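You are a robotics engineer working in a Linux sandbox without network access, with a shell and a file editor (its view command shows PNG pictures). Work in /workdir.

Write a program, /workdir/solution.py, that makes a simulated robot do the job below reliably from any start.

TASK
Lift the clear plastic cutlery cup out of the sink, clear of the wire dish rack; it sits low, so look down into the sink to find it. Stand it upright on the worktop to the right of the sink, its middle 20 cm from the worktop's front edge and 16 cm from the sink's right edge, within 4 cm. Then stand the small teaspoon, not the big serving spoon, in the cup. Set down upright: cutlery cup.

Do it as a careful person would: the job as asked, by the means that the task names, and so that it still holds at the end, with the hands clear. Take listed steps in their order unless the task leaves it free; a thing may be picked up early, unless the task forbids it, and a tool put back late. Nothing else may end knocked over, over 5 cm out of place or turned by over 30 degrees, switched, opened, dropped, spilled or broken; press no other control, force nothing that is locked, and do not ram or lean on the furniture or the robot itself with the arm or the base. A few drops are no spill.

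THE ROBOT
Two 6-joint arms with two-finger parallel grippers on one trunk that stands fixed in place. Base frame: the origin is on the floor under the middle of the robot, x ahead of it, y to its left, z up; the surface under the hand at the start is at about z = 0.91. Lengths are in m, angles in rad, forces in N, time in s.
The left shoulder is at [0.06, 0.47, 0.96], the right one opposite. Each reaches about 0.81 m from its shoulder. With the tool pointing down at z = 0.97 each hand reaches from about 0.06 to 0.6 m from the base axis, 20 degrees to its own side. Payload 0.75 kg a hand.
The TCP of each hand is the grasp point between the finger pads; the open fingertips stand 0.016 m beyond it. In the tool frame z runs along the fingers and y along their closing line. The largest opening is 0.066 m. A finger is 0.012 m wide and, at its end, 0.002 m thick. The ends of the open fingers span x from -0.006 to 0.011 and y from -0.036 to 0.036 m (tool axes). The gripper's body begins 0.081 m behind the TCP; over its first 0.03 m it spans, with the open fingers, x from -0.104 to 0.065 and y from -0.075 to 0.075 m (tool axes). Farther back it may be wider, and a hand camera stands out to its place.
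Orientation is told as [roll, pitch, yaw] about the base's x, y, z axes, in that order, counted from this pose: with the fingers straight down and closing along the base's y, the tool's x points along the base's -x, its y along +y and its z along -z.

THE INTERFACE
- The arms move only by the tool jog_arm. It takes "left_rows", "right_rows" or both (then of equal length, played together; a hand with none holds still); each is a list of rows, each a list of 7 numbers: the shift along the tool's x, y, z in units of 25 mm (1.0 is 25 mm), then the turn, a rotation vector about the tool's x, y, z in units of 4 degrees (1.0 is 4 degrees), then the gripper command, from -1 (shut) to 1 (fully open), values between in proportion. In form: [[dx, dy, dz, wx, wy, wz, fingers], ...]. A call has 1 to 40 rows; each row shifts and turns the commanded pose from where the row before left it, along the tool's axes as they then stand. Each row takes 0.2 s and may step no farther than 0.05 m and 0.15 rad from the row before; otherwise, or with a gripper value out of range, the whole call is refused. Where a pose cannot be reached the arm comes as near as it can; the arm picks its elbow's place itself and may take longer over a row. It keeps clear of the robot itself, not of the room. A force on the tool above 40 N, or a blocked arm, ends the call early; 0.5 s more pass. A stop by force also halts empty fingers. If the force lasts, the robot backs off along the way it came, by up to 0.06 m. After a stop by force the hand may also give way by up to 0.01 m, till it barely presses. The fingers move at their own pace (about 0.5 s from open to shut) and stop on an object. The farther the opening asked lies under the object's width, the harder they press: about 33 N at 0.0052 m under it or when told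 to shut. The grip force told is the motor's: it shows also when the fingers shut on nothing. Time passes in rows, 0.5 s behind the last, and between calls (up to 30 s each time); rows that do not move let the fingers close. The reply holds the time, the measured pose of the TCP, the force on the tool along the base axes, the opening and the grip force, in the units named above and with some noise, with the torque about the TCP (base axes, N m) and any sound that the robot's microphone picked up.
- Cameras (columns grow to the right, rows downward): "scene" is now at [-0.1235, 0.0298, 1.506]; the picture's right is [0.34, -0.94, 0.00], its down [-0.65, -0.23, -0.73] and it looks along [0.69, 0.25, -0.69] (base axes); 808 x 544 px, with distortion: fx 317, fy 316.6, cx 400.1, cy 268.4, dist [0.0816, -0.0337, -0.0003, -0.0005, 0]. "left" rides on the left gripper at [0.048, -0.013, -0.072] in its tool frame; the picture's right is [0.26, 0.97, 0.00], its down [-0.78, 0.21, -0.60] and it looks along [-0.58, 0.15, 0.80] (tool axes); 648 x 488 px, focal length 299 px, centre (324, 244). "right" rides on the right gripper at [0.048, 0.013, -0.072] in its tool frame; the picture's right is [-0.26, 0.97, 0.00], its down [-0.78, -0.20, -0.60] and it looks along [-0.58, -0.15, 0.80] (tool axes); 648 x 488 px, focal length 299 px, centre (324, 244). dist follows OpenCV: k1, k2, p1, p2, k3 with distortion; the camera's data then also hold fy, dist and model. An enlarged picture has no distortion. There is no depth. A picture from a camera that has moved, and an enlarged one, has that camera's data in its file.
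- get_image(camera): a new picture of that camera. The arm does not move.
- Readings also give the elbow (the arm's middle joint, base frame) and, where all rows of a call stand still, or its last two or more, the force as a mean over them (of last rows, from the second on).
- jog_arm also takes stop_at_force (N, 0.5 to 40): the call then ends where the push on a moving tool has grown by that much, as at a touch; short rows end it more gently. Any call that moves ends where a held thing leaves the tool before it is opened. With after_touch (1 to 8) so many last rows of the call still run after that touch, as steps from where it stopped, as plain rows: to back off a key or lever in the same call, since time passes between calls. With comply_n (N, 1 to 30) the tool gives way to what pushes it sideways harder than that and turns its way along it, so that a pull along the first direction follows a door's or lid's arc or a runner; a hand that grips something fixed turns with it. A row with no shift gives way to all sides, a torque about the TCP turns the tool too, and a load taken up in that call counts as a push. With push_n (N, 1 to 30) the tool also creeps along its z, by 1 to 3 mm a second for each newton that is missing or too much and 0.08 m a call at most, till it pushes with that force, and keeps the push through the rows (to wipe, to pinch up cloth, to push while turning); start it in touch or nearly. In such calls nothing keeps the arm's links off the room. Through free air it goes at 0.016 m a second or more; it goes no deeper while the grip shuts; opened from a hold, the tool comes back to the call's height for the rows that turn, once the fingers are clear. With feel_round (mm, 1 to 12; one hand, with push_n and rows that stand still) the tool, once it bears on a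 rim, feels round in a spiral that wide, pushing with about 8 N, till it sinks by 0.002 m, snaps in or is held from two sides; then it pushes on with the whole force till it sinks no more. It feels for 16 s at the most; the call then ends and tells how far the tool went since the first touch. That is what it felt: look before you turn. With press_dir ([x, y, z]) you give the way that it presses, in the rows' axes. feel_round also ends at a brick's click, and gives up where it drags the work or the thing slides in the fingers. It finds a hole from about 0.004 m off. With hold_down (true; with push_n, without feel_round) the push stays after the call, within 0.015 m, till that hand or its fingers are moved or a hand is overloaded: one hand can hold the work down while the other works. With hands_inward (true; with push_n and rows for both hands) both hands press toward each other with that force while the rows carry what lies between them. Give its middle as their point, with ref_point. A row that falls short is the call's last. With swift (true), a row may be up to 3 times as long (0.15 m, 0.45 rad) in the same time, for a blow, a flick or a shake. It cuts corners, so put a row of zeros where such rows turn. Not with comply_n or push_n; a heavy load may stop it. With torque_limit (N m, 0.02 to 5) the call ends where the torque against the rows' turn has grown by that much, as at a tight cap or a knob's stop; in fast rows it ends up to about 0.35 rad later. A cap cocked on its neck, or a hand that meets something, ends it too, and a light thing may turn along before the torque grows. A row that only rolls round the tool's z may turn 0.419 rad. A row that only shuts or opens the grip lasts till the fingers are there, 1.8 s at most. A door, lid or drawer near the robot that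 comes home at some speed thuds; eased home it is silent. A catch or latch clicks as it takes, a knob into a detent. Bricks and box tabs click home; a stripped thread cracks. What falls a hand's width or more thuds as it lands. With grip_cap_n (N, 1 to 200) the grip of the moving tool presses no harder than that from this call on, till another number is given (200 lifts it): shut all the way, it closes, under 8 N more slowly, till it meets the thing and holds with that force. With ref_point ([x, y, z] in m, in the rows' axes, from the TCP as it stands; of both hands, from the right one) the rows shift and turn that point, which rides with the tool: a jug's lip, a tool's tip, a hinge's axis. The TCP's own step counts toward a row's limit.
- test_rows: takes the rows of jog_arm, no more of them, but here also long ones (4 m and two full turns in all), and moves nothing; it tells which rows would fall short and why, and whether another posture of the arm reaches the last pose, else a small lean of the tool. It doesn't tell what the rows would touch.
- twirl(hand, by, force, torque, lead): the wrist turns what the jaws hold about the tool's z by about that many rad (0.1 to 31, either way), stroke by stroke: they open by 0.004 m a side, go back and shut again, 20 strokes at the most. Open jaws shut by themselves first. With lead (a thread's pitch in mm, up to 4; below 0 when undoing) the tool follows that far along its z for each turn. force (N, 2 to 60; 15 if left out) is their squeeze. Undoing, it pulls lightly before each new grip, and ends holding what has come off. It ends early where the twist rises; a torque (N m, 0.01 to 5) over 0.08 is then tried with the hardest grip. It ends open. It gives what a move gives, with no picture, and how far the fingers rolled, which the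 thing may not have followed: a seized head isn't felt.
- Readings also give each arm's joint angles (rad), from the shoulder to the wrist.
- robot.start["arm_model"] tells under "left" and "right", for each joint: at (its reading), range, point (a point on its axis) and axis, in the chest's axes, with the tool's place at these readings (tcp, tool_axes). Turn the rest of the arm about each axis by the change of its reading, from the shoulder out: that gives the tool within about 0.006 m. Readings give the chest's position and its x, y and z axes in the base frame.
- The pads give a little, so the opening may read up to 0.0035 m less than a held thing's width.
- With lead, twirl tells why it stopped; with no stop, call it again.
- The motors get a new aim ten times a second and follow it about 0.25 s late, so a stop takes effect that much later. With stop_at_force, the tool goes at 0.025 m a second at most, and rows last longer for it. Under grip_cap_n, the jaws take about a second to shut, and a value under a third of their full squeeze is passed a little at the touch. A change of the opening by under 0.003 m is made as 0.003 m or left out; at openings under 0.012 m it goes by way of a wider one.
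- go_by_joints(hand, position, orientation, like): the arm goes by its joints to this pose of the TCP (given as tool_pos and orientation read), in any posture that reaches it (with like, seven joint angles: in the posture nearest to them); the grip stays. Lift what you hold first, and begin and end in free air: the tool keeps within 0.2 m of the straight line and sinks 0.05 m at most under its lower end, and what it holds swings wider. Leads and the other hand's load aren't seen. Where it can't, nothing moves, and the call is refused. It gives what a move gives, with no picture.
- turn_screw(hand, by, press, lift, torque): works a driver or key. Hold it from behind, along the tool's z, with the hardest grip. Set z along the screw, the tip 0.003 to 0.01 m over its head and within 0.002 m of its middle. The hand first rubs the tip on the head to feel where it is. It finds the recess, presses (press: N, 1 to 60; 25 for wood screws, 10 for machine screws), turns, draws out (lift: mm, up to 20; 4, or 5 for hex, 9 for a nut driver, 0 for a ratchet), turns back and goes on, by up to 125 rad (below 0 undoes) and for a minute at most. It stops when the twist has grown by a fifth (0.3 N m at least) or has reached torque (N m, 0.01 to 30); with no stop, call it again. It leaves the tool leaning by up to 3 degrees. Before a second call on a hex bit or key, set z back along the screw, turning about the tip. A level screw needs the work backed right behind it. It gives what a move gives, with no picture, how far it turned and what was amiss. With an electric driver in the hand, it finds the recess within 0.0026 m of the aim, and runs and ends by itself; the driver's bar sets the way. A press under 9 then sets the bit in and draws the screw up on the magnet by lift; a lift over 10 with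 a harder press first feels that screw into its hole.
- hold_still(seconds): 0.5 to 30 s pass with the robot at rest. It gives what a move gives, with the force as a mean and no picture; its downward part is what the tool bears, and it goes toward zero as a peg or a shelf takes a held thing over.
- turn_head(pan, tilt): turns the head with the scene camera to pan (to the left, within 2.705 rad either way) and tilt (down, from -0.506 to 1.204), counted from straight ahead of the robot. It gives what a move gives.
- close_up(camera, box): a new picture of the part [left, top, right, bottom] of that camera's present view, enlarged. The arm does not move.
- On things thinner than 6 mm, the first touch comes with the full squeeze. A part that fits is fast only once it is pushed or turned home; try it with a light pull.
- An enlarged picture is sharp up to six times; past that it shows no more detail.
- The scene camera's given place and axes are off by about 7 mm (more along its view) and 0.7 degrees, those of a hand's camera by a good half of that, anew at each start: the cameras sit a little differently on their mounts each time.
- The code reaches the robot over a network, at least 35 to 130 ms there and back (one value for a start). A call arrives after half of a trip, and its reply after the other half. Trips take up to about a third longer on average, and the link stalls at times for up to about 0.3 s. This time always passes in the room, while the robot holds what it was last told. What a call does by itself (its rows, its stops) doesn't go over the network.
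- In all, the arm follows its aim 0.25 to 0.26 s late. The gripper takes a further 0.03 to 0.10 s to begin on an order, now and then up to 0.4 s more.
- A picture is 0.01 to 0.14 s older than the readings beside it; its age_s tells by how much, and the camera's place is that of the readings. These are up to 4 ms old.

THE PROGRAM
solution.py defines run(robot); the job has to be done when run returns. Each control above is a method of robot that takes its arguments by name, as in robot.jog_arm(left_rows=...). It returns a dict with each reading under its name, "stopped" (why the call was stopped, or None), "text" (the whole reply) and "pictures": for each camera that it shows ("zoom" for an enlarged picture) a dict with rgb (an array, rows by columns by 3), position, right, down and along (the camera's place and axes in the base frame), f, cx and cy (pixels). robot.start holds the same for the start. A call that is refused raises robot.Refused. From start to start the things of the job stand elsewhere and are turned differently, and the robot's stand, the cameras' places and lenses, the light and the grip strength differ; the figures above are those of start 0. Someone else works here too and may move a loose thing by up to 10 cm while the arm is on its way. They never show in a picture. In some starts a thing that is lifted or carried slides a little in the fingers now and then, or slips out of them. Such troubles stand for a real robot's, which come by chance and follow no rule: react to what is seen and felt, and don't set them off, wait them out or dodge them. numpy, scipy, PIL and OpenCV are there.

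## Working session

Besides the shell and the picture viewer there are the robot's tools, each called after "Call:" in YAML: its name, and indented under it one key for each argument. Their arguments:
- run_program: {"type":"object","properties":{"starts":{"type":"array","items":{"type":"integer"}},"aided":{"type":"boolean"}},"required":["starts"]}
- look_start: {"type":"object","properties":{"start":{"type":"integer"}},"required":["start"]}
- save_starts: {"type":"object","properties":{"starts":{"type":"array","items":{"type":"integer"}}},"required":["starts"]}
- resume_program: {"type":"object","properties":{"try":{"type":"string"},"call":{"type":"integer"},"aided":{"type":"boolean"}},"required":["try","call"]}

Start 0 reads:
time_s: 0.0
left_tool_pos: [0.2593, 0.1302, 1.0985]
left_orientation: [0.011, 0.007, 0.0]
left_ft_force: [-0.9, -0.1, 0.3]
left_moment: [0.02, -0.03, -0.02]
left_opening: 0.0659
left_gripper_force: 0.0
left_joint angles: [1.04, 0.138, 0.0, 1.267, 0.002, 1.749, 1.038]
left_elbow: [0.1111, 0.3828, 1.2489]
right_tool_pos: [0.28, -0.0775, 1.0975]
right_orientation: [-0.01, 0.005, 0.0]
right_ft_force: [-0.4, -0.4, -0.3]
right_moment: [-0.02, 0.01, 0.01]
right_opening: 0.0659
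right_gripper_force: 0.1
right_joint angles: [1.059, 0.365, 0.0, 0.942, 0.0, 1.847, 1.059]
right_elbow: [0.139, -0.3282, 1.2189]
chest position: [-0.0, 0.0001, 0.9601]
chest axes: [[1.0, 0.0, 0.0], [0.0, 1.0, 0.0], [0.0, 0.0, 1.0]]
head pan, tilt: [0.344, 0.754]
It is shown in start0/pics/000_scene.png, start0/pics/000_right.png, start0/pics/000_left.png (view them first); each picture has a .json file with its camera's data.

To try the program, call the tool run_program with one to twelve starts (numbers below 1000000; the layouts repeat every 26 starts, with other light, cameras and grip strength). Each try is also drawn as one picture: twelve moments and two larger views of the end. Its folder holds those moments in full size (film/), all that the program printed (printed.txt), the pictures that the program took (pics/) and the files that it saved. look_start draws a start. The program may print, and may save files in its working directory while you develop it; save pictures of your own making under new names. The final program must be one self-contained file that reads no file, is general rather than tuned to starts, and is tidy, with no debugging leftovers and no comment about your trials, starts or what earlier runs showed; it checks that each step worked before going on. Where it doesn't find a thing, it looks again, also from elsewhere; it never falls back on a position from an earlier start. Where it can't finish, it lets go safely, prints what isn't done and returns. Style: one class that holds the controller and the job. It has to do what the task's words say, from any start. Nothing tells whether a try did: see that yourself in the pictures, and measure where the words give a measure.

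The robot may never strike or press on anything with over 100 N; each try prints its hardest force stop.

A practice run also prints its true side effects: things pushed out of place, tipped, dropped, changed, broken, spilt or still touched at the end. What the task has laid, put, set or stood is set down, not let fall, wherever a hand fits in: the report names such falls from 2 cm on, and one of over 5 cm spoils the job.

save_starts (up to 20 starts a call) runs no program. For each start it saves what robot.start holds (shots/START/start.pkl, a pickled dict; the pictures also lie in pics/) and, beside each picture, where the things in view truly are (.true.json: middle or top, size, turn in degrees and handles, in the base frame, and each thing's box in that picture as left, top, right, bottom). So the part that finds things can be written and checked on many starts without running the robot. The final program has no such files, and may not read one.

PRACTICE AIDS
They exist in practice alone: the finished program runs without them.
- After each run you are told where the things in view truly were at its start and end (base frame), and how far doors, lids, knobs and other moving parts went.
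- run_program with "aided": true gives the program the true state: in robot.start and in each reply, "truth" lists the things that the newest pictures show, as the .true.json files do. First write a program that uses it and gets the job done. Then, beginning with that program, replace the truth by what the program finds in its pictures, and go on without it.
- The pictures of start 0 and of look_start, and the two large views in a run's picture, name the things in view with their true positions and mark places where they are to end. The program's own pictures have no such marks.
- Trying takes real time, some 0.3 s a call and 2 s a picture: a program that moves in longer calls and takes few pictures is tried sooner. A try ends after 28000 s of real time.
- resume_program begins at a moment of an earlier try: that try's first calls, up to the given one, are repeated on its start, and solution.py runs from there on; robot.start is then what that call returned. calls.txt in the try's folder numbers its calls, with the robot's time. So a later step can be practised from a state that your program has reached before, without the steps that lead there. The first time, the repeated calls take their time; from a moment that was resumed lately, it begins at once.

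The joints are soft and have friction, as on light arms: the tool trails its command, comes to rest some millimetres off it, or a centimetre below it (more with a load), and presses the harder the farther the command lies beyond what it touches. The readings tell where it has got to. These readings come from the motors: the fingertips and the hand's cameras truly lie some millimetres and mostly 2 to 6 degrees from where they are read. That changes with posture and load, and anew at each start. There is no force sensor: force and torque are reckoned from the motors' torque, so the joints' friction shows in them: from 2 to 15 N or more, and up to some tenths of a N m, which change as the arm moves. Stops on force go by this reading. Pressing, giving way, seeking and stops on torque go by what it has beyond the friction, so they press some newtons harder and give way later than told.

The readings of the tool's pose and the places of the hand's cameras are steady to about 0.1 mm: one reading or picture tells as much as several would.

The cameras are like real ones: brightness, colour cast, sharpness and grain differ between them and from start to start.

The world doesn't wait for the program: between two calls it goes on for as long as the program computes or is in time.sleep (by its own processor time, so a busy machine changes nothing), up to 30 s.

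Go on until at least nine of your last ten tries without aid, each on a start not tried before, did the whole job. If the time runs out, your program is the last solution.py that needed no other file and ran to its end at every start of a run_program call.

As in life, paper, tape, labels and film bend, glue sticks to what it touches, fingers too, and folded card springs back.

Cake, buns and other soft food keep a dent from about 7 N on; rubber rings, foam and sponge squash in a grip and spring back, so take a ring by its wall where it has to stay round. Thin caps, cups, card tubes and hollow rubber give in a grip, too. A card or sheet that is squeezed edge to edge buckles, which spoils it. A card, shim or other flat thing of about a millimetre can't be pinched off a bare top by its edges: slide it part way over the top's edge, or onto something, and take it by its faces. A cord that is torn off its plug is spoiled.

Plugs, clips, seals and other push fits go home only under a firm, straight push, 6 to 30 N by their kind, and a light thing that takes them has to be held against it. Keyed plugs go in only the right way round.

```bash
cd /workdir; ls -laR . | head -50; nproc; free -g; python3 -c "import cv2, scipy, numpy; print(cv2.__version__, scipy.__version__, numpy.__version__)"; pip list 2>/dev/null
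```

```text
.:
total 16
drwxr-xr-x  4 agent agent 4096 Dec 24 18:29 .
drwxr-xr-x 22 root  root  4096 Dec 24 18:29 ..
drwxr-xr-x  2 agent agent 4096 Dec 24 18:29 pics
drwxr-xr-x  3 agent agent 4096 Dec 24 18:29 start0

./pics:
total 8
drwxr-xr-x 2 agent agent 4096 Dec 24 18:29 .
drwxr-xr-x 4 agent agent 4096 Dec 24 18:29 ..

./start0:
total 12
drwxr-xr-x 3 agent agent 4096 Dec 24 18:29 .
drwxr-xr-x 4 agent agent 4096 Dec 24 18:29 ..
drwxr-xr-x 2 agent agent 4096 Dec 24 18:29 pics

./start0/pics:
total 1720
drwxr-xr-x 2 agent agent   4096 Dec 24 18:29 .
drwxr-xr-x 3 agent agent   4096 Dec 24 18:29 ..
-rw-r--r-- 1 agent agent    198 Jan  1  1970 000_left.json
-rw-r--r-- 1 agent agent 508790 Jan  1  1970 000_left.png
-rw-r--r-- 1 agent agent    199 Jan  1  1970 000_right.json
-rw-r--r-- 1 agent agent 493030 Jan  1  1970 000_right.png
-rw-r--r-- 1 agent agent    275 Jan  1  1970 000_scene.json
-rw-r--r-- 1 agent agent 731344 Jan  1  1970 000_scene.png
2
               total        used        free      shared  buff/cache   available
Mem:               3           0           3           0           0           3
Swap:              0           0           0
4.12.0 1.16.1 2.3.5
```

View /workdir/start0/pics/000_scene.png

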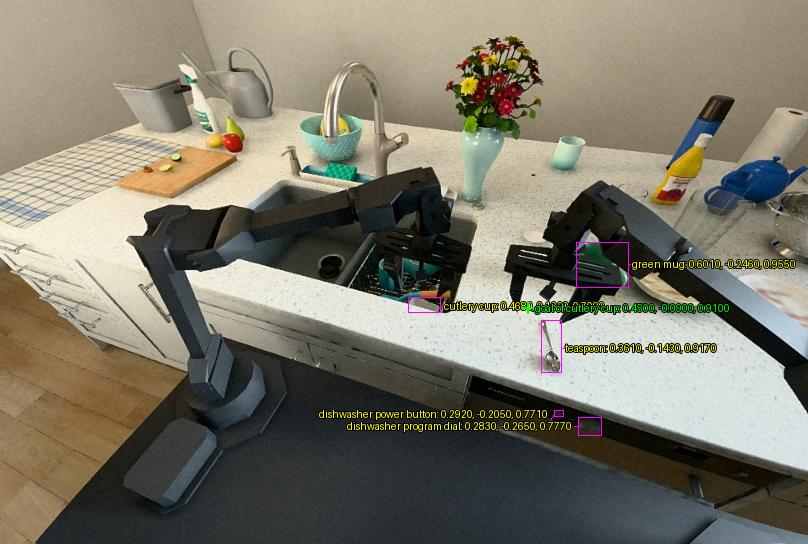

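View /workdir/start0/pics/000_right.png

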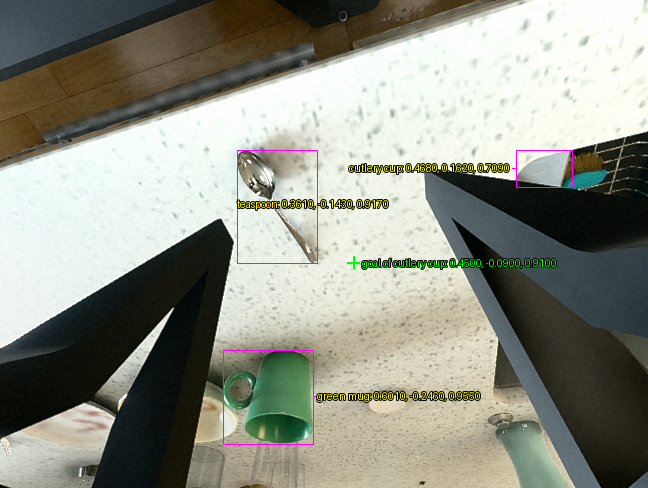

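View /workdir/start0/pics/000_left.png

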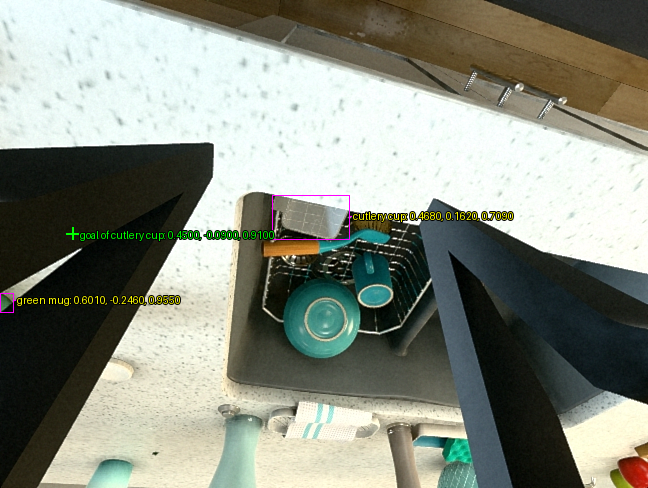

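Call:
save_starts:
  starts: [0,1,2,3,4,5,6,7,8,9,10,11,12,13,14,15,16,17,18,19]

```text
shots/0: start.pkl, pics/000_scene.true.json, pics/000_right.true.json, pics/000_left.true.json
shots/1: start.pkl, pics/000_scene.true.json, pics/000_right.true.json, pics/000_left.true.json
shots/2: start.pkl, pics/000_scene.true.json, pics/000_right.true.json, pics/000_left.true.json
shots/3: start.pkl, pics/000_scene.true.json, pics/000_right.true.json, pics/000_left.true.json
shots/4: start.pkl, pics/000_scene.true.json, pics/000_right.true.json, pics/000_left.true.json
shots/5: start.pkl, pics/000_scene.true.json, pics/000_right.true.json, pics/000_left.true.json
shots/6: start.pkl, pics/000_scene.true.json, pics/000_right.true.json, pics/000_left.true.json
shots/7: start.pkl, pics/000_scene.true.json, pics/000_right.true.json, pics/000_left.true.json
shots/8: start.pkl, pics/000_scene.true.json, pics/000_right.true.json, pics/000_left.true.json
shots/9: start.pkl, pics/000_scene.true.json, pics/000_right.true.json, pics/000_left.true.json
shots/10: start.pkl, pics/000_scene.true.json, pics/000_right.true.json, pics/000_left.true.json
shots/11: start.pkl, pics/000_scene.true.json, pics/000_right.true.json, pics/000_left.true.json
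shots/12: start.pkl, pics/000_scene.true.json, pics/000_right.true.json, pics/000_left.true.json
shots/13: start.pkl, pics/000_scene.true.json, pics/000_right.true.json, pics/000_left.true.json
shots/14: start.pkl, pics/000_scene.true.json, pics/000_right.true.json, pics/000_left.true.json
shots/15: start.pkl, pics/000_scene.true.json, pics/000_right.true.json, pics/000_left.true.json
shots/16: start.pkl, pics/000_scene.true.json, pics/000_right.true.json, pics/000_left.true.json
shots/17: start.pkl, pics/000_scene.true.json, pics/000_right.true.json, pics/000_left.true.json
shots/18: start.pkl, pics/000_scene.true.json, pics/000_right.true.json, pics/000_left.true.json
shots/19: start.pkl, pics/000_scene.true.json, pics/000_right.true.json, pics/000_left.true.json
```

```bash
cd /workdir; cat start0/pics/*.json; ls shots shots/0 shots/0/pics
```

```text
{"position": [0.2114, 0.1167, 1.1721], "right": [-0.2553, 0.9668, 0.0115], "down": [0.7797, 0.1989, 0.5937], "along": [0.5718, 0.1606, -0.8046], "f": 298.7, "cx": 324.0, "cy": 244.0, "age_s": 0.034}{"position": [0.2313, -0.0636, 1.1695], "right": [0.2568, 0.9664, -0.0117], "down": [0.779, -0.1998, 0.5943], "along": [0.572, -0.1617, -0.8042], "f": 298.7, "cx": 324.0, "cy": 244.0, "age_s": 0.053}{"position": [-0.1235, 0.0298, 1.506], "right": [0.3368, -0.9416, 0.0], "down": [-0.645, -0.2307, -0.7286], "along": [0.686, 0.2454, -0.685], "f": 317.0, "cx": 400.1, "cy": 268.4, "fy": 316.6, "dist": [0.0816, -0.0337, -0.0003, -0.0005, 0], "model": "radial", "age_s": 0.027}shots:
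0
1
10
11
12
13
14
15
16
17
18
19
2
3
4
5
6
7
8
9

shots/0:
pics
start.pkl

shots/0/pics:
000_left.json
000_left.png
000_left.true.json
000_right.json
000_right.png
000_right.true.json
000_scene.json
000_scene.png
000_scene.true.json
```

Call:
save_starts:
  starts: [20,21,22,23,24,25]

```text
shots/20: start.pkl, pics/000_scene.true.json, pics/000_right.true.json, pics/000_left.true.json
shots/21: start.pkl, pics/000_scene.true.json, pics/000_right.true.json, pics/000_left.true.json
shots/22: start.pkl, pics/000_scene.true.json, pics/000_right.true.json, pics/000_left.true.json
shots/23: start.pkl, pics/000_scene.true.json, pics/000_right.true.json, pics/000_left.true.json
shots/24: start.pkl, pics/000_scene.true.json, pics/000_right.true.json, pics/000_left.true.json
shots/25: start.pkl, pics/000_scene.true.json, pics/000_right.true.json, pics/000_left.true.json
```

```bash
cd /workdir; cat shots/0/pics/*.true.json; python3 -c "
import pickle
d=pickle.load(open('shots/0/start.pkl','rb'))
for k,v in d.items():
    if k=='pictures':
        for c,p in v.items(): print(c,{a:(b if a!='rgb' else b.shape) for a,b in p.items()})
    else: print(k,repr(v))
"
```

```text
{"time_s": 0.0, "things": [{"name": "cutlery cup", "centre": [0.468, 0.162, 0.709], "size": [0.115, 0.097, 0.108], "yaw": -95.0, "tilt": 0, "foot_top_z": [0.655, 0.764], "box": [272, 195, 349, 239]}, {"name": "teaspoon", "centre": [0.361, -0.143, 0.917], "size": [0.14, 0.029, 0.014], "yaw": -171.0, "tilt": 0, "foot_top_z": [0.91, 0.924], "handles": [[0.38, -0.14, 0.917]]}, {"name": "dishwasher power button", "centre": [0.292, -0.205, 0.771], "handles": [[0.29, -0.205, 0.771]], "moves": "slides", "axis": [1.0, 0.0, 0.0], "now": -0.0, "shut_open": [0.0, 0.002]}, {"name": "dishwasher program dial", "centre": [0.283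, -0.265, 0.777], "handles": [[0.28, -0.265, 0.777]], "moves": "turns", "axis": [1.0, 0.0, 0.0], "pivot": [0.294, -0.265, 0.777], "now": 0.0, "shut_open": [0.0, 240.0]}, {"name": "green mug", "centre": [0.601, -0.246, 0.955], "size": [0.124, 0.085, 0.09], "yaw": -120.0, "tilt": 0, "foot_top_z": [0.91, 1.0], "box": [0, 293, 13, 312]}]}{"time_s": 0.0, "things": [{"name": "cutlery cup", "centre": [0.468, 0.162, 0.709], "size": [0.115, 0.097, 0.108], "yaw": -95.0, "tilt": 0, "foot_top_z": [0.655, 0.764], "box": [516, 150, 572, 187]}, {"name": "teaspoon", "centre": [0.361, -0.143, 0.917], "size": [0.14, 0.029, 0.014], "yaw": -171.0, "tilt": 0, "foot_top_z": [0.91, 0.924], "handles": [[0.38, -0.14, 0.917]], "box": [237, 150, 317, 263]}, {"name": "dishwasher power button", "centre": [0.292, -0.205, 0.771], "handles": [[0.29, -0.205, 0.771]], "moves": "slides", "axis": [1.0, 0.0, 0.0], "now": -0.0, "shut_open": [0.0, 0.002]}, {"name": "dishwasher program dial", "centre": [0.283, -0.265, 0.777], "handles": [[0.28, -0.265, 0.777]], "moves": "turns", "axis": [1.0, 0.0, 0.0], "pivot": [0.294, -0.265, 0.777], "now": 0.0, "shut_open": [0.0, 240.0]}, {"name": "green mug", "centre": [0.601, -0.246, 0.955], "size": [0.124, 0.085, 0.09], "yaw": -120.0, "tilt": 0, "foot_top_z": [0.91, 1.0], "box": [223, 350, 313, 444]}]}{"time_s": 0.0, "things": [{"name": "cutlery cup", "centre": [0.468, 0.162, 0.709], "size": [0.115, 0.097, 0.108], "yaw": -95.0, "tilt": 0, "foot_top_z": [0.655, 0.764], "box": [408, 297, 440, 312]}, {"name": "teaspoon", "centre": [0.361, -0.143, 0.917], "size": [0.14, 0.029, 0.014], "yaw": -171.0, "tilt": 0, "foot_top_z": [0.91, 0.924], "handles": [[0.38, -0.14, 0.917]], "box": [541, 320, 561, 372]}, {"name": "dishwasher power button", "centre": [0.292, -0.205, 0.771], "handles":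 [[0.29, -0.205, 0.771]], "moves": "slides", "axis": [1.0, 0.0, 0.0], "now": -0.0, "shut_open": [0.0, 0.002], "box": [554, 410, 563, 416]}, {"name": "dishwasher program dial", "centre": [0.283, -0.265, 0.777], "handles": [[0.28, -0.265, 0.777]], "moves": "turns", "axis": [1.0, 0.0, 0.0], "pivot": [0.294, -0.265, 0.777], "now": 0.0, "shut_open": [0.0, 240.0], "box": [578, 417, 601, 435]}, {"name": "green mug", "centre": [0.601, -0.246, 0.955], "size": [0.124, 0.085, 0.09], "yaw": -120.0, "tilt": 0, "foot_top_z": [0.91, 1.0], "box": [576, 242, 628, 287]}]}stopped None
text 'time_s: 0.0\nleft_tool_pos: [0.2593, 0.1302, 1.0985]\nleft_orientation: [0.011, 0.007, 0.0]\nleft_ft_force: [-0.9, -0.1, 0.3]\nleft_moment: [0.02, -0.03, -0.02]\nleft_opening: 0.0659\nleft_gripper_force: 0.0\nleft_joint angles: [1.04, 0.138, 0.0, 1.267, 0.002, 1.749, 1.038]\nleft_elbow: [0.1111, 0.3828, 1.2489]\nright_tool_pos: [0.28, -0.0775, 1.0975]\nright_orientation: [-0.01, 0.005, 0.0]\nright_ft_force: [-0.4, -0.4, -0.3]\nright_moment: [-0.02, 0.01, 0.01]\nright_opening: 0.0659\nright_gripper_force: 0.1\nright_joint angles: [1.059, 0.365, 0.0, 0.942, 0.0, 1.847, 1.059]\nright_elbow: [0.139, -0.3282, 1.2189]\nchest position: [-0.0, 0.0001, 0.9601]\nchest axes: [[1.0, 0.0, 0.0], [0.0, 1.0, 0.0], [0.0, 0.0, 1.0]]\nhead pan, tilt: [0.344, 0.754]'
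time_s 0.0
left_tool_pos [0.2593, 0.1302, 1.0985]
left_orientation [0.011, 0.007, 0.0]
left_ft_force [-0.9, -0.1, 0.3]
left_moment [0.02, -0.03, -0.02]
left_opening 0.0659
left_gripper_force 0.0
left_joint angles [1.04, 0.138, 0.0, 1.267, 0.002, 1.749, 1.038]
left_elbow [0.1111, 0.3828, 1.2489]
right_tool_pos [0.28, -0.0775, 1.0975]
right_orientation [-0.01, 0.005, 0.0]
right_ft_force [-0.4, -0.4, -0.3]
right_moment [-0.02, 0.01, 0.01]
right_opening 0.0659
right_gripper_force 0.1
right_joint angles [1.059, 0.365, 0.0, 0.942, 0.0, 1.847, 1.059]
right_elbow [0.139, -0.3282, 1.2189]
chest position [-0.0, 0.0001, 0.9601]
chest axes [[1.0, 0.0, 0.0], [0.0, 1.0, 0.0], [0.0, 0.0, 1.0]]
head pan, tilt [0.344, 0.754]
scene {'position': array([-0.1235,  0.0298,  1.506 ]), 'right': array([ 0.3368, -0.9416,  0.    ]), 'down': array([-0.645 , -0.2307, -0.7286]), 'along': array([ 0.686 ,  0.2454, -0.685 ]), 'f': 317.0, 'cx': 400.1, 'cy': 268.4, 'fy': 316.6, 'dist': array([ 0.0816, -0.0337, -0.0003, -0.0005,  0.    ]), 'model': 'radial', 'age_s': 0.027, 'rgb': (544, 808, 3)}
right {'position': array([ 0.2313, -0.0636,  1.1695]), 'right': array([ 0.2568,  0.9664, -0.0117]), 'down': array([ 0.779 , -0.1998,  0.5943]), 'along': array([ 0.572 , -0.1617, -0.8042]), 'f': 298.7, 'cx': 324.0, 'cy': 244.0, 'age_s': 0.053, 'rgb': (488, 648, 3)}
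left {'position': array([0.2114, 0.1167, 1.1721]), 'right': array([-0.2553,  0.9668,  0.0115]), 'down': array([0.7797, 0.1989, 0.5937]), 'along': array([ 0.5718,  0.1606, -0.8046]), 'f': 298.7, 'cx': 324.0, 'cy': 244.0, 'age_s': 0.034, 'rgb': (488, 648, 3)}
arm_model {'left': {'at': [1.03934, 0.1384, 0.0, 1.26711, 0.00122, 1.74795, 1.03882], 'range': [[-3.05433, 3.05433], [-1.81514, 1.22173], [0.0, 0.0], [0.03491, 3.10669], [-3.05433, 3.05433], [-1.8326, 2.19911], [-3.05433, 3.05433]], 'point': [[0.06, 0.47, -0.048], [0.06, 0.47, 0.0], [0.06, 0.47, 0.0], [0.1109, 0.3835, 0.2889], [0.2108, 0.2134, 0.3218], [0.2608, 0.1284, 0.3383], [0.2601, 0.1294, 0.2335]], 'axis': [[0.0, 0.0, -1.0], [0.8621, 0.5067, 0.0], [0.0, 0.0, 0.0], [0.8621, 0.5067, 0.0], [-0.4998, 0.8504, -0.1645], [0.8622, 0.5066, -0.0012], [0.0071, -0.0097, 0.9999]], 'slides': [False, False, False, False, False, False, False], 'tcp': [0.2595, 0.1303, 0.1385], 'tool_axes': [[-1.0, -0.0001, 0.0063], [0.0, 1.0, 0.0097], [-0.0063, 0.0097, -0.9999]]}, 'right': {'at': [1.06029, 0.36495, 0.0, 0.9423, 0.00035, 1.84743, 1.05941], 'range': [[-3.05433, 3.05433], [-1.81514, 1.22173], [0.0, 0.0], [0.03491, 3.10669], [-3.05433, 3.05433], [-1.8326, 2.19911], [-3.05433, 3.05433]], 'point': [[0.06, -0.47, -0.0481], [0.06, -0.47, 0.0], [0.06, -0.47, 0.0], [0.1395, -0.3281, 0.259], [0.2339, -0.1596, 0.3111], [0.281, -0.0754, 0.3372], [0.2803, -0.0765, 0.2324]], 'axis': [[0.0, 0.0, 1.0], [-0.8725, 0.4887, 0.0], [0.0, 0.0, 0.0], [-0.8725, 0.4887, 0.0], [0.4718, 0.8423, 0.2606], [-0.8725, 0.4886, 0.0003], [-0.0066, -0.0111, -0.9999]], 'slides': [False, False, False, False, False, False, False], 'tcp': [0.2798, -0.0776, 0.1375], 'tool_axes': [[-1.0, -0.0001, 0.0058], [-0.0001, 0.9999, -0.0111], [-0.0058, -0.0111, -0.9999]]}}
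```

```bash
cd /workdir; cat > tab.py <<'E'
import json,pickle,sys
for s in range(26):
    d=pickle.load(open(f'shots/{s}/start.pkl','rb'))
    T={}
    for c in ['scene','left','right']:
        for t in json.load(open(f'shots/{s}/pics/000_{c}.true.json'))['things']:
            T.setdefault(t['name'],t)
    print(s,'L',d['left_tool_pos'],'R',d['right_tool_pos'],d['head pan, tilt'], d['pictures']['scene']['position'], d['arm_model']['left']['point'][1], d['chest position'])
    for n,t in T.items():
        if 'dial' in n: continue
        print('    ',n,t['centre'],t.get('size'),t.get('yaw'),t.get('tilt'),t.get('foot_top_z'))
E
python3 tab.py
```

```text
0 L [0.2593, 0.1302, 1.0985] R [0.28, -0.0775, 1.0975] [0.344, 0.754] [-0.1235  0.0298  1.506 ] [0.06, 0.47, 0.0] [-0.0, 0.0001, 0.9601]
     cutlery cup [0.468, 0.162, 0.709] [0.115, 0.097, 0.108] -95.0 0 [0.655, 0.764]
     teaspoon [0.361, -0.143, 0.917] [0.14, 0.029, 0.014] -171.0 0 [0.91, 0.924]
     dishwasher power button [0.292, -0.205, 0.771] None None None None
     green mug [0.601, -0.246, 0.955] [0.124, 0.085, 0.09] -120.0 0 [0.91, 1.0]
1 L [0.2973, 0.1932, 1.0989] R [0.2775, -0.0854, 1.0978] [-0.269, 0.883] [-0.1283 -0.0216  1.4951] [0.06, 0.47, 0.0] [-0.0001, -0.0001, 0.9599]
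     cutlery cup [0.468, 0.162, 0.709] [0.115, 0.097, 0.108] -95.0 0 [0.655, 0.764]Traceback (most recent call last):
  File "/workdir/tab.py", line 11, in <module>
    print('    ',n,t['centre'],t.get('size'),t.get('yaw'),t.get('tilt'),t.get('foot_top_z'))
                   ~^^^^^^^^^^
KeyError: 'centre'
```

```bash
cd /workdir; mkdir -p v; cat > mont.py <<'E'
import sys,cv2,numpy as np
def mont(files,out,cols=3,scale=1.0,labels=None):
    ims=[]
    for i,f in enumerate(files):
        im=cv2.imread(f) if isinstance(f,str) else f.copy()
        if scale!=1: im=cv2.resize(im,None,fx=scale,fy=scale,interpolation=cv2.INTER_AREA if scale<1 else cv2.INTER_CUBIC)
        l=labels[i] if labels else (f[-28:] if isinstance(f,str) else str(i))
        cv2.putText(im,l,(4,16),0,0.5,(0,0,255),2)
        ims.append(im)
    h=max(i.shape[0] for i in ims); w=max(i.shape[1] for i in ims)
    rows=(len(ims)+cols-1)//cols
    M=np.zeros((rows*h,cols*w,3),np.uint8)
    for i,im in enumerate(ims):
        M[(i//cols)*h:(i//cols)*h+im.shape[0],(i%cols)*w:(i%cols)*w+im.shape[1]]=im
    cv2.imwrite(out,M)
if __name__=='__main__':
    mont(sys.argv[4:],sys.argv[1],int(sys.argv[2]),float(sys.argv[3]))
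E
python3 mont.py v/a.png 3 0.8 shots/{1,2,3,4,5,6,7,8,9}/pics/000_scene.png; python3 mont.py v/b.png 3 1 shots/{1,2,3,4,5,6,7,8,9}/pics/000_left.png;  python3 mont.py v/c.png 3 1 shots/{1,2,3,4,5,6,7,8,9}/pics/000_right.png
```

```text
(no output)
```

```bash
cd /workdir; sed -i "s/t\['centre'\]/t.get('centre',t)/" tab.py; python3 tab.py
```

```text
0 L [0.2593, 0.1302, 1.0985] R [0.28, -0.0775, 1.0975] [0.344, 0.754] [-0.1235  0.0298  1.506 ] [0.06, 0.47, 0.0] [-0.0, 0.0001, 0.9601]
     cutlery cup [0.468, 0.162, 0.709] [0.115, 0.097, 0.108] -95.0 0 [0.655, 0.764]
     teaspoon [0.361, -0.143, 0.917] [0.14, 0.029, 0.014] -171.0 0 [0.91, 0.924]
     dishwasher power button [0.292, -0.205, 0.771] None None None None
     green mug [0.601, -0.246, 0.955] [0.124, 0.085, 0.09] -120.0 0 [0.91, 1.0]
1 L [0.2973, 0.1932, 1.0989] R [0.2775, -0.0854, 1.0978] [-0.269, 0.883] [-0.1283 -0.0216  1.4951] [0.06, 0.47, 0.0] [-0.0001, -0.0001, 0.9599]
     cutlery cup [0.468, 0.162, 0.709] [0.115, 0.097, 0.108] -95.0 0 [0.655, 0.764]
     right worktop {'name': 'right worktop', 'top': [0.58, -0.63, 0.91], 'size': [1.12, 0.6], 'yaw': -90.0} [1.12, 0.6] -90.0 None None
     teaspoon [0.547, -0.088, 0.917] [0.14, 0.029, 0.014] 108.0 0 [0.91, 0.924]
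     dishwasher power button [0.292, -0.205, 0.771] None None None None
     green mug [0.601, -0.246, 0.955] [0.124, 0.085, 0.09] -120.0 0 [0.91, 1.0]
2 L [0.2692, 0.1099, 1.0977] R [0.2721, -0.1018, 1.1302] [-0.284, 0.862] [-0.1275 -0.0232  1.4966] [0.06, 0.47, 0.0] [-0.0001, -0.0001, 0.9601]
     cutlery cup [0.518, 0.112, 0.709] [0.115, 0.097, 0.108] -95.0 0 [0.655, 0.764]
     right worktop {'name': 'right worktop', 'top': [0.63, -0.68, 0.91], 'size': [1.12, 0.6], 'yaw': -90.0} [1.12, 0.6] -90.0 None None
     teaspoon [0.558, -0.156, 0.917] [0.14, 0.029, 0.014] -29.0 0 [0.91, 0.924]
3 L [0.3443, 0.3598, 1.0993] R [0.3007, -0.4697, 1.1579] [0.435, 1.035] [-0.1421  0.0301  1.4834] [0.06, 0.47, 0.0] [0.0, -0.0, 0.9599]
     cutlery cup [0.468, 0.362, 0.709] [0.115, 0.097, 0.108] -95.0 0 [0.655, 0.764]
     right worktop {'name': 'right worktop', 'top': [0.58, -0.43, 0.91], 'size': [1.12, 0.6], 'yaw': -90.0} [1.12, 0.6] -90.0 None None
     teaspoon [0.316, 0.057, 0.917] [0.14, 0.029, 0.014] 109.0 0 [0.91, 0.924]
     dishwasher start button [0.292, -0.345, 0.771] None None None None
     serving spoon [0.37, -0.758, 0.916] [0.216, 0.037, 0.018] -90.0 2 [0.902, 0.929]
     side plate [0.65, -0.45, 0.92] [0.2, 0.197, 0.02] -90.0 0 [0.91, 0.93]
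     dish brush [0.546, 0.423, 0.722] [0.254, 0.054, 0.133] -89.0 1 [0.653, 0.79]
4 L [0.3058, 0.1795, 1.141] R [0.2646, -0.1182, 1.0979] [0.164, 0.775] [-0.1206  0.0143  1.5041] [0.06, 0.47, 0.0] [-0.0001, 0.0, 0.96]
     cutlery cup [0.468, 0.162, 0.709] [0.115, 0.097, 0.108] -95.0 0 [0.655, 0.764]
     teaspoon [0.381, -0.114, 0.917] [0.14, 0.029, 0.014] -146.0 0 [0.91, 0.924]
     dishwasher power button [0.292, -0.205, 0.771] None None None None
     green mug [0.601, -0.246, 0.955] [0.124, 0.085, 0.09] -120.0 0 [0.91, 1.0]
5 L [0.289, 0.2058, 1.1273] R [0.2851, -0.0557, 1.0973] [-0.136, 0.709] [-0.117  -0.0123  1.5101] [0.06, 0.47, 0.0] [0.0001, 0.0, 0.96]
     cutlery cup [0.468, 0.262, 0.709] [0.115, 0.097, 0.108] -95.0 0 [0.655, 0.764]
     right worktop {'name': 'right worktop', 'top': [0.58, -0.53, 0.91], 'size': [1.12, 0.6], 'yaw': -90.0} [1.12, 0.6] -90.0 None None
     teaspoon [0.334, -0.06, 0.917] [0.14, 0.029, 0.014] -38.0 0 [0.91, 0.924]
     dishwasher power button [0.292, -0.105, 0.771] None None None None
     green mug [0.601, -0.146, 0.955] [0.124, 0.085, 0.09] -120.0 0 [0.91, 1.0]
6 L [0.2861, 0.0457, 1.0974] R [0.3055, -0.1796, 1.1438] [0.113, 0.749] [-0.1187  0.0101  1.5065] [0.06, 0.47, 0.0] [0.0, 0.0001, 0.9599]
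     cutlery cup [0.468, 0.062, 0.709] [0.115, 0.097, 0.108] -95.0 0 [0.655, 0.764]
     right worktop {'name': 'right worktop', 'top': [0.58, -0.73, 0.91], 'size': [1.12, 0.6], 'yaw': -90.0} [1.12, 0.6] -90.0 None None
     teaspoon [0.447, -0.249, 0.917] [0.14, 0.029, 0.014] 154.0 0 [0.91, 0.924]
     green mug [0.601, -0.346, 0.955] [0.124, 0.085, 0.09] -120.0 0 [0.91, 1.0]
     dishwasher power button [0.292, -0.305, 0.771] None None None None
7 L [0.3135, 0.1655, 1.0981] R [0.2843, -0.0576, 1.0971] [0.166, 0.782] [-0.121   0.0144  1.5035] [0.06, 0.47, 0.0] [0.0002, 0.0001, 0.96]
     cutlery cup [0.568, 0.262, 0.709] [0.115, 0.097, 0.108] -95.0 0 [0.655, 0.764]
     right worktop {'name': 'right worktop', 'top': [0.68, -0.53, 0.91], 'size': [1.12, 0.6], 'yaw': -90.0} [1.12, 0.6] -90.0 None None
     teaspoon [0.527, -0.232, 0.917] [0.14, 0.029, 0.014] -122.0 0 [0.91, 0.924]
     dishwasher power button [0.392, -0.105, 0.771] None None None None
8 L [0.2767, 0.088, 1.0977] R [0.2623, -0.1237, 1.099] [-0.326, 0.963] [-0.1345 -0.0246  1.4886] [0.06, 0.47, 0.0] [0.0, -0.0002, 0.9599]
     cutlery cup [0.468, 0.162, 0.709] [0.115, 0.097, 0.108] -95.0 0 [0.655, 0.764]
     right worktop {'name': 'right worktop', 'top': [0.58, -0.63, 0.91], 'size': [1.12, 0.6], 'yaw': -90.0} [1.12, 0.6] -90.0 None None
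     teaspoon [0.345, -0.297, 0.917] [0.14, 0.029, 0.014] 69.0 0 [0.91, 0.924]
     dishwasher power button [0.292, -0.205, 0.771] None None None None
     green mug [0.601, -0.246, 0.955] [0.124, 0.085, 0.09] -120.0 0 [0.91, 1.0]
9 L [0.2947, 0.1974, 1.0989] R [0.2892, -0.0275, 1.0953] [-0.063, 0.757] [-0.1187 -0.0055  1.5058] [0.06, 0.47, 0.0] [0.0002, -0.0, 0.96]
     cutlery cup [0.518, 0.312, 0.709] [0.115, 0.097, 0.108] -95.0 0 [0.655, 0.764]
     right worktop {'name': 'right worktop', 'top': [0.63, -0.48, 0.91], 'size': [1.12, 0.6], 'yaw': -90.0} [1.12, 0.6] -90.0 None None
     teaspoon [0.468, -0.115, 0.917] [0.14, 0.029, 0.014] -68.0 0 [0.91, 0.924]
     dishwasher power button [0.342, -0.055, 0.771] None None None None
     green mug [0.651, -0.096, 0.955] [0.124, 0.085, 0.09] -120.0 0 [0.91, 1.0]
10 L [0.3541, 0.3383, 1.099] R [0.289, -0.0248, 1.0972] [0.147, 0.668] [-0.1155  0.0135  1.5138] [0.06, 0.47, 0.0] [-0.0001, -0.0001, 0.9599]
     cutlery cup [0.568, 0.362, 0.709] [0.115, 0.097, 0.108] -95.0 0 [0.655, 0.764]
     right worktop {'name': 'right worktop', 'top': [0.68, -0.43, 0.91], 'size': [1.12, 0.6], 'yaw': -90.0} [1.12, 0.6] -90.0 None None
     teaspoon [0.512, -0.11, 0.917] [0.14, 0.029, 0.014] 15.0 0 [0.91, 0.924]
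     dishwasher power button [0.392, -0.005, 0.771] None None None None
     green mug [0.701, -0.046, 0.955] [0.124, 0.085, 0.09] -120.0 0 [0.91, 1.0]
11 L [0.2795, 0.2178, 1.1369] R [0.2855, -0.0515, 1.0971] [0.087, 0.73] [-0.1175  0.0077  1.5081] [0.06, 0.47, 0.0] [0.0001, 0.0, 0.9599]
     cutlery cup [0.468, 0.262, 0.709] [0.115, 0.097, 0.108] -95.0 0 [0.655, 0.764]
     right worktop {'name': 'right worktop', 'top': [0.58, -0.53, 0.91], 'size': [1.12, 0.6], 'yaw': -90.0} [1.12, 0.6] -90.0 None None
     teaspoon [0.417, -0.237, 0.917] [0.14, 0.029, 0.014] -6.0 0 [0.91, 0.924]
     dishwasher power button [0.292, -0.105, 0.771] None None None None
     green mug [0.601, -0.146, 0.955] [0.124, 0.085, 0.09] -120.0 0 [0.91, 1.0]
12 L [0.2663, 0.1166, 1.1371] R [0.2686, -0.1101, 1.0982] [-0.328, 0.75] [-0.1229 -0.0286  1.5063] [0.06, 0.47, 0.0] [-0.0001, -0.0001, 0.96]
     cutlery cup [0.468, 0.162, 0.709] [0.115, 0.097, 0.108] -95.0 0 [0.655, 0.764]
     teaspoon [0.451, -0.317, 0.917] [0.14, 0.029, 0.014] -143.0 0 [0.91, 0.924]
     dishwasher power button [0.292, -0.205, 0.771] None None None None
     green mug [0.601, -0.246, 0.955] [0.124, 0.085, 0.09] -120.0 0 [0.91, 1.0]
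13 L [0.2735, 0.0977, 1.0977] R [0.2701, -0.1054, 1.0979] [0.016, 0.867] [-1.2440e-01  1.3000e-03  1.4963e+00] [0.06, 0.47, 0.0] [0.0, 0.0001, 0.9601]
     cutlery cup [0.468, 0.162, 0.709] [0.115, 0.097, 0.108] -95.0 0 [0.655, 0.764]
     right worktop {'name': 'right worktop', 'top': [0.58, -0.63, 0.91], 'size': [1.12, 0.6], 'yaw': -90.0} [1.12, 0.6] -90.0 None None
     teaspoon [0.435, -0.175, 0.917] [0.14, 0.029, 0.014] -65.0 0 [0.91, 0.924]
     dishwasher power button [0.292, -0.205, 0.771] None None None None
     green mug [0.601, -0.246, 0.955] [0.124, 0.085, 0.09] -120.0 0 [0.91, 1.0]
14 L [0.3331, 0.3707, 1.0995] R [0.3, -0.4695, 1.1582] [0.005, 0.984] [-1.3180e-01  5.0000e-04  1.4871e+00] [0.06, 0.47, 0.0] [0.0, -0.0001, 0.9598]
     cutlery cup [0.468, 0.362, 0.709] [0.115, 0.097, 0.108] -95.0 0 [0.655, 0.764]
     right worktop {'name': 'right worktop', 'top': [0.58, -0.43, 0.91], 'size': [1.12, 0.6], 'yaw': -90.0} [1.12, 0.6] -90.0 None None
     teaspoon [0.3, -0.143, 0.917] [0.14, 0.029, 0.014] 63.0 0 [0.91, 0.924]
     dishwasher start button [0.292, -0.345, 0.771] None None None None
     serving spoon [0.37, -0.758, 0.916] [0.216, 0.037, 0.018] -90.0 2 [0.902, 0.929]
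     side plate [0.65, -0.45, 0.92] [0.2, 0.197, 0.02] -90.0 0 [0.91, 0.93]
15 L [0.2994, 0.1897, 1.0991] R [0.2837, -0.0614, 1.0971] [0.122, 0.693] [-0.1162  0.0112  1.5115] [0.06, 0.47, 0.0] [0.0002, -0.0, 0.9601]
     cutlery cup [0.518, 0.212, 0.709] [0.115, 0.097, 0.108] -95.0 0 [0.655, 0.764]
     right worktop {'name': 'right worktop', 'top': [0.63, -0.58, 0.91], 'size': [1.12, 0.6], 'yaw': -90.0} [1.12, 0.6] -90.0 None None
     teaspoon [0.508, -0.123, 0.917] [0.14, 0.029, 0.014] 105.0 0 [0.91, 0.924]
     dishwasher power button [0.342, -0.155, 0.771] None None None None
     green mug [0.651, -0.196, 0.955] [0.124, 0.085, 0.09] -120.0 0 [0.91, 1.0]
16 L [0.3054, 0.1808, 1.1407] R [0.2856, -0.0522, 1.0978] [0.264, 0.887] [-0.1284  0.0212  1.4947] [0.06, 0.47, 0.0] [-0.0001, 0.0002, 0.9601]
     cutlery cup [0.468, 0.212, 0.709] [0.115, 0.097, 0.108] -95.0 0 [0.655, 0.764]
     right worktop {'name': 'right worktop', 'top': [0.58, -0.58, 0.91], 'size': [1.12, 0.6], 'yaw': -90.0} [1.12, 0.6] -90.0 None None
     teaspoon [0.35, -0.157, 0.917] [0.14, 0.029, 0.014] 81.0 0 [0.91, 0.924]
     dishwasher power button [0.292, -0.155, 0.771] None None None None
     green mug [0.601, -0.196, 0.955] [0.124, 0.085, 0.09] -120.0 0 [0.91, 1.0]
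17 L [0.3108, 0.1704, 1.098] R [0.2823, -0.0677, 1.0975] [-0.019, 0.846] [-0.1232 -0.0016  1.4981] [0.06, 0.47, 0.0] [-0.0, -0.0, 0.96]
     cutlery cup [0.568, 0.262, 0.709] [0.115, 0.097, 0.108] -95.0 0 [0.655, 0.764]
     right worktop {'name': 'right worktop', 'top': [0.68, -0.53, 0.91], 'size': [1.12, 0.6], 'yaw': -90.0} [1.12, 0.6] -90.0 None None
     teaspoon [0.497, -0.291, 0.917] [0.14, 0.029, 0.014] 72.0 0 [0.91, 0.924]
     dishwasher power button [0.392, -0.105, 0.771] None None None None
     green mug [0.701, -0.146, 0.955] [0.124, 0.085, 0.09] -120.0 0 [0.91, 1.0]
18 L [0.2868, 0.2087, 1.1318] R [0.2887, -0.0317, 1.0972] [0.288, 0.789] [-0.1237  0.0246  1.5029] [0.06, 0.47, 0.0] [0.0001, -0.0, 0.9601]
     cutlery cup [0.568, 0.262, 0.709] [0.115, 0.097, 0.108] -95.0 0 [0.655, 0.764]
     right worktop {'name': 'right worktop', 'top': [0.68, -0.53, 0.91], 'size': [1.12, 0.6], 'yaw': -90.0} [1.12, 0.6] -90.0 None None
     teaspoon [0.55, -0.114, 0.917] [0.14, 0.029, 0.014] -171.0 0 [0.91, 0.924]
     dishwasher power button [0.392, -0.105, 0.771] None None None None
19 L [0.3116, 0.1701, 1.1217] R [0.2774, -0.0837, 1.0979] [-0.176, 0.913] [-0.1284 -0.0141  1.4926] [0.06, 0.47, 0.0] [0.0, -0.0002, 0.96]
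     cutlery cup [0.468, 0.262, 0.709] [0.115, 0.097, 0.108] -95.0 0 [0.655, 0.764]
     teaspoon [0.357, -0.316, 0.917] [0.14, 0.029, 0.014] 175.0 0 [0.91, 0.924]
     dishwasher power button [0.292, -0.105, 0.771] None None None None
     green mug [0.601, -0.146, 0.955] [0.124, 0.085, 0.09] -120.0 0 [0.91, 1.0]
20 L [0.3104, 0.1722, 1.0988] R [0.2852, -0.0514, 1.0979] [-0.126, 0.897] [-0.1269 -0.0101  1.4938] [0.06, 0.47, 0.0] [-0.0001, 0.0001, 0.96]
     cutlery cup [0.568, 0.262, 0.709] [0.115, 0.097, 0.108] -95.0 0 [0.655, 0.764]
     right worktop {'name': 'right worktop', 'top': [0.68, -0.53, 0.91], 'size': [1.12, 0.6], 'yaw': -90.0} [1.12, 0.6] -90.0 None None
     teaspoon [0.474, -0.157, 0.917] [0.14, 0.029, 0.014] 77.0 0 [0.91, 0.924]
     dishwasher power button [0.392, -0.105, 0.771] None None None None
     green mug [0.701, -0.146, 0.955] [0.124, 0.085, 0.09] -120.0 0 [0.91, 1.0]
21 L [0.3063, 0.1788, 1.0987] R [0.269, -0.1082, 1.1197] [-0.04, 0.702] [-0.116  -0.0037  1.5107] [0.06, 0.47, 0.0] [0.0001, -0.0001, 0.9602]
     cutlery cup [0.518, 0.212, 0.709] [0.115, 0.097, 0.108] -95.0 0 [0.655, 0.764]
     right worktop {'name': 'right worktop', 'top': [0.63, -0.58, 0.91], 'size': [1.12, 0.6], 'yaw': -90.0} [1.12, 0.6] -90.0 None None
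     teaspoon [0.424, -0.339, 0.917] [0.14, 0.029, 0.014] 33.0 0 [0.91, 0.924]
     dishwasher power button [0.342, -0.155, 0.771] None None None None
     green mug [0.651, -0.196, 0.955] [0.124, 0.085, 0.09] -120.0 0 [0.91, 1.0]
22 L [0.3375, 0.248, 1.0989] R [0.2837, -0.0593, 1.0971] [-0.003, 0.648] [-1.1360e-01 -4.0000e-04  1.5158e+00] [0.06, 0.47, 0.0] [0.0001, -0.0, 0.96]
     cutlery cup [0.568, 0.262, 0.709] [0.115, 0.097, 0.108] -95.0 0 [0.655, 0.764]
     right worktop {'name': 'right worktop', 'top': [0.68, -0.53, 0.91], 'size': [1.12, 0.6], 'yaw': -90.0} [1.12, 0.6] -90.0 None None
     teaspoon [0.537, -0.138, 0.917] [0.14, 0.029, 0.014] -15.0 0 [0.91, 0.924]
     dishwasher power button [0.392, -0.105, 0.771] None None None None
23 L [0.3451, 0.2373, 1.0989] R [0.2812, -0.0705, 1.0971] [0.115, 0.674] [-0.1153  0.0107  1.5134] [0.06, 0.47, 0.0] [0.0, -0.0001, 0.9601]
     cutlery cup [0.568, 0.262, 0.709] [0.115, 0.097, 0.108] -95.0 0 [0.655, 0.764]
     teaspoon [0.521, -0.019, 0.917] [0.14, 0.029, 0.014] -151.0 0 [0.91, 0.924]
     dishwasher power button [0.392, -0.105, 0.771] None None None None
     green mug [0.701, -0.146, 0.955] [0.124, 0.085, 0.09] -120.0 0 [0.91, 1.0]
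24 L [0.271, 0.1051, 1.0977] R [0.2732, -0.0979, 1.0982] [-0.297, 0.824] [-0.1257 -0.0249  1.4999] [0.06, 0.47, 0.0] [0.0001, 0.0001, 0.9601]
     cutlery cup [0.468, 0.162, 0.709] [0.115, 0.097, 0.108] -95.0 0 [0.655, 0.764]
     right worktop {'name': 'right worktop', 'top': [0.58, -0.63, 0.91], 'size': [1.12, 0.6], 'yaw': -90.0} [1.12, 0.6] -90.0 None None
     teaspoon [0.436, -0.286, 0.917] [0.14, 0.029, 0.014] -114.0 0 [0.91, 0.924]
     dishwasher power button [0.292, -0.205, 0.771] None None None None
     green mug [0.601, -0.246, 0.955] [0.124, 0.085, 0.09] -120.0 0 [0.91, 1.0]
25 L [0.263, 0.1226, 1.0982] R [0.2753, -0.0921, 1.098] [-0.278, 0.974] [-0.134  -0.0208  1.4879] [0.06, 0.47, 0.0] [0.0, -0.0001, 0.9601]
     cutlery cup [0.518, 0.212, 0.709] [0.115, 0.097, 0.108] -95.0 0 [0.655, 0.764]
     right worktop {'name': 'right worktop', 'top': [0.63, -0.58, 0.91], 'size': [1.12, 0.6], 'yaw': -90.0} [1.12, 0.6] -90.0 None None
     teaspoon [0.377, -0.29, 0.917] [0.14, 0.029, 0.014] -107.0 0 [0.91, 0.924]
     dishwasher power button [0.342, -0.155, 0.771] None None None None
     green mug [0.651, -0.196, 0.955] [0.124, 0.085, 0.09] -120.0 0 [0.91, 1.0]
```

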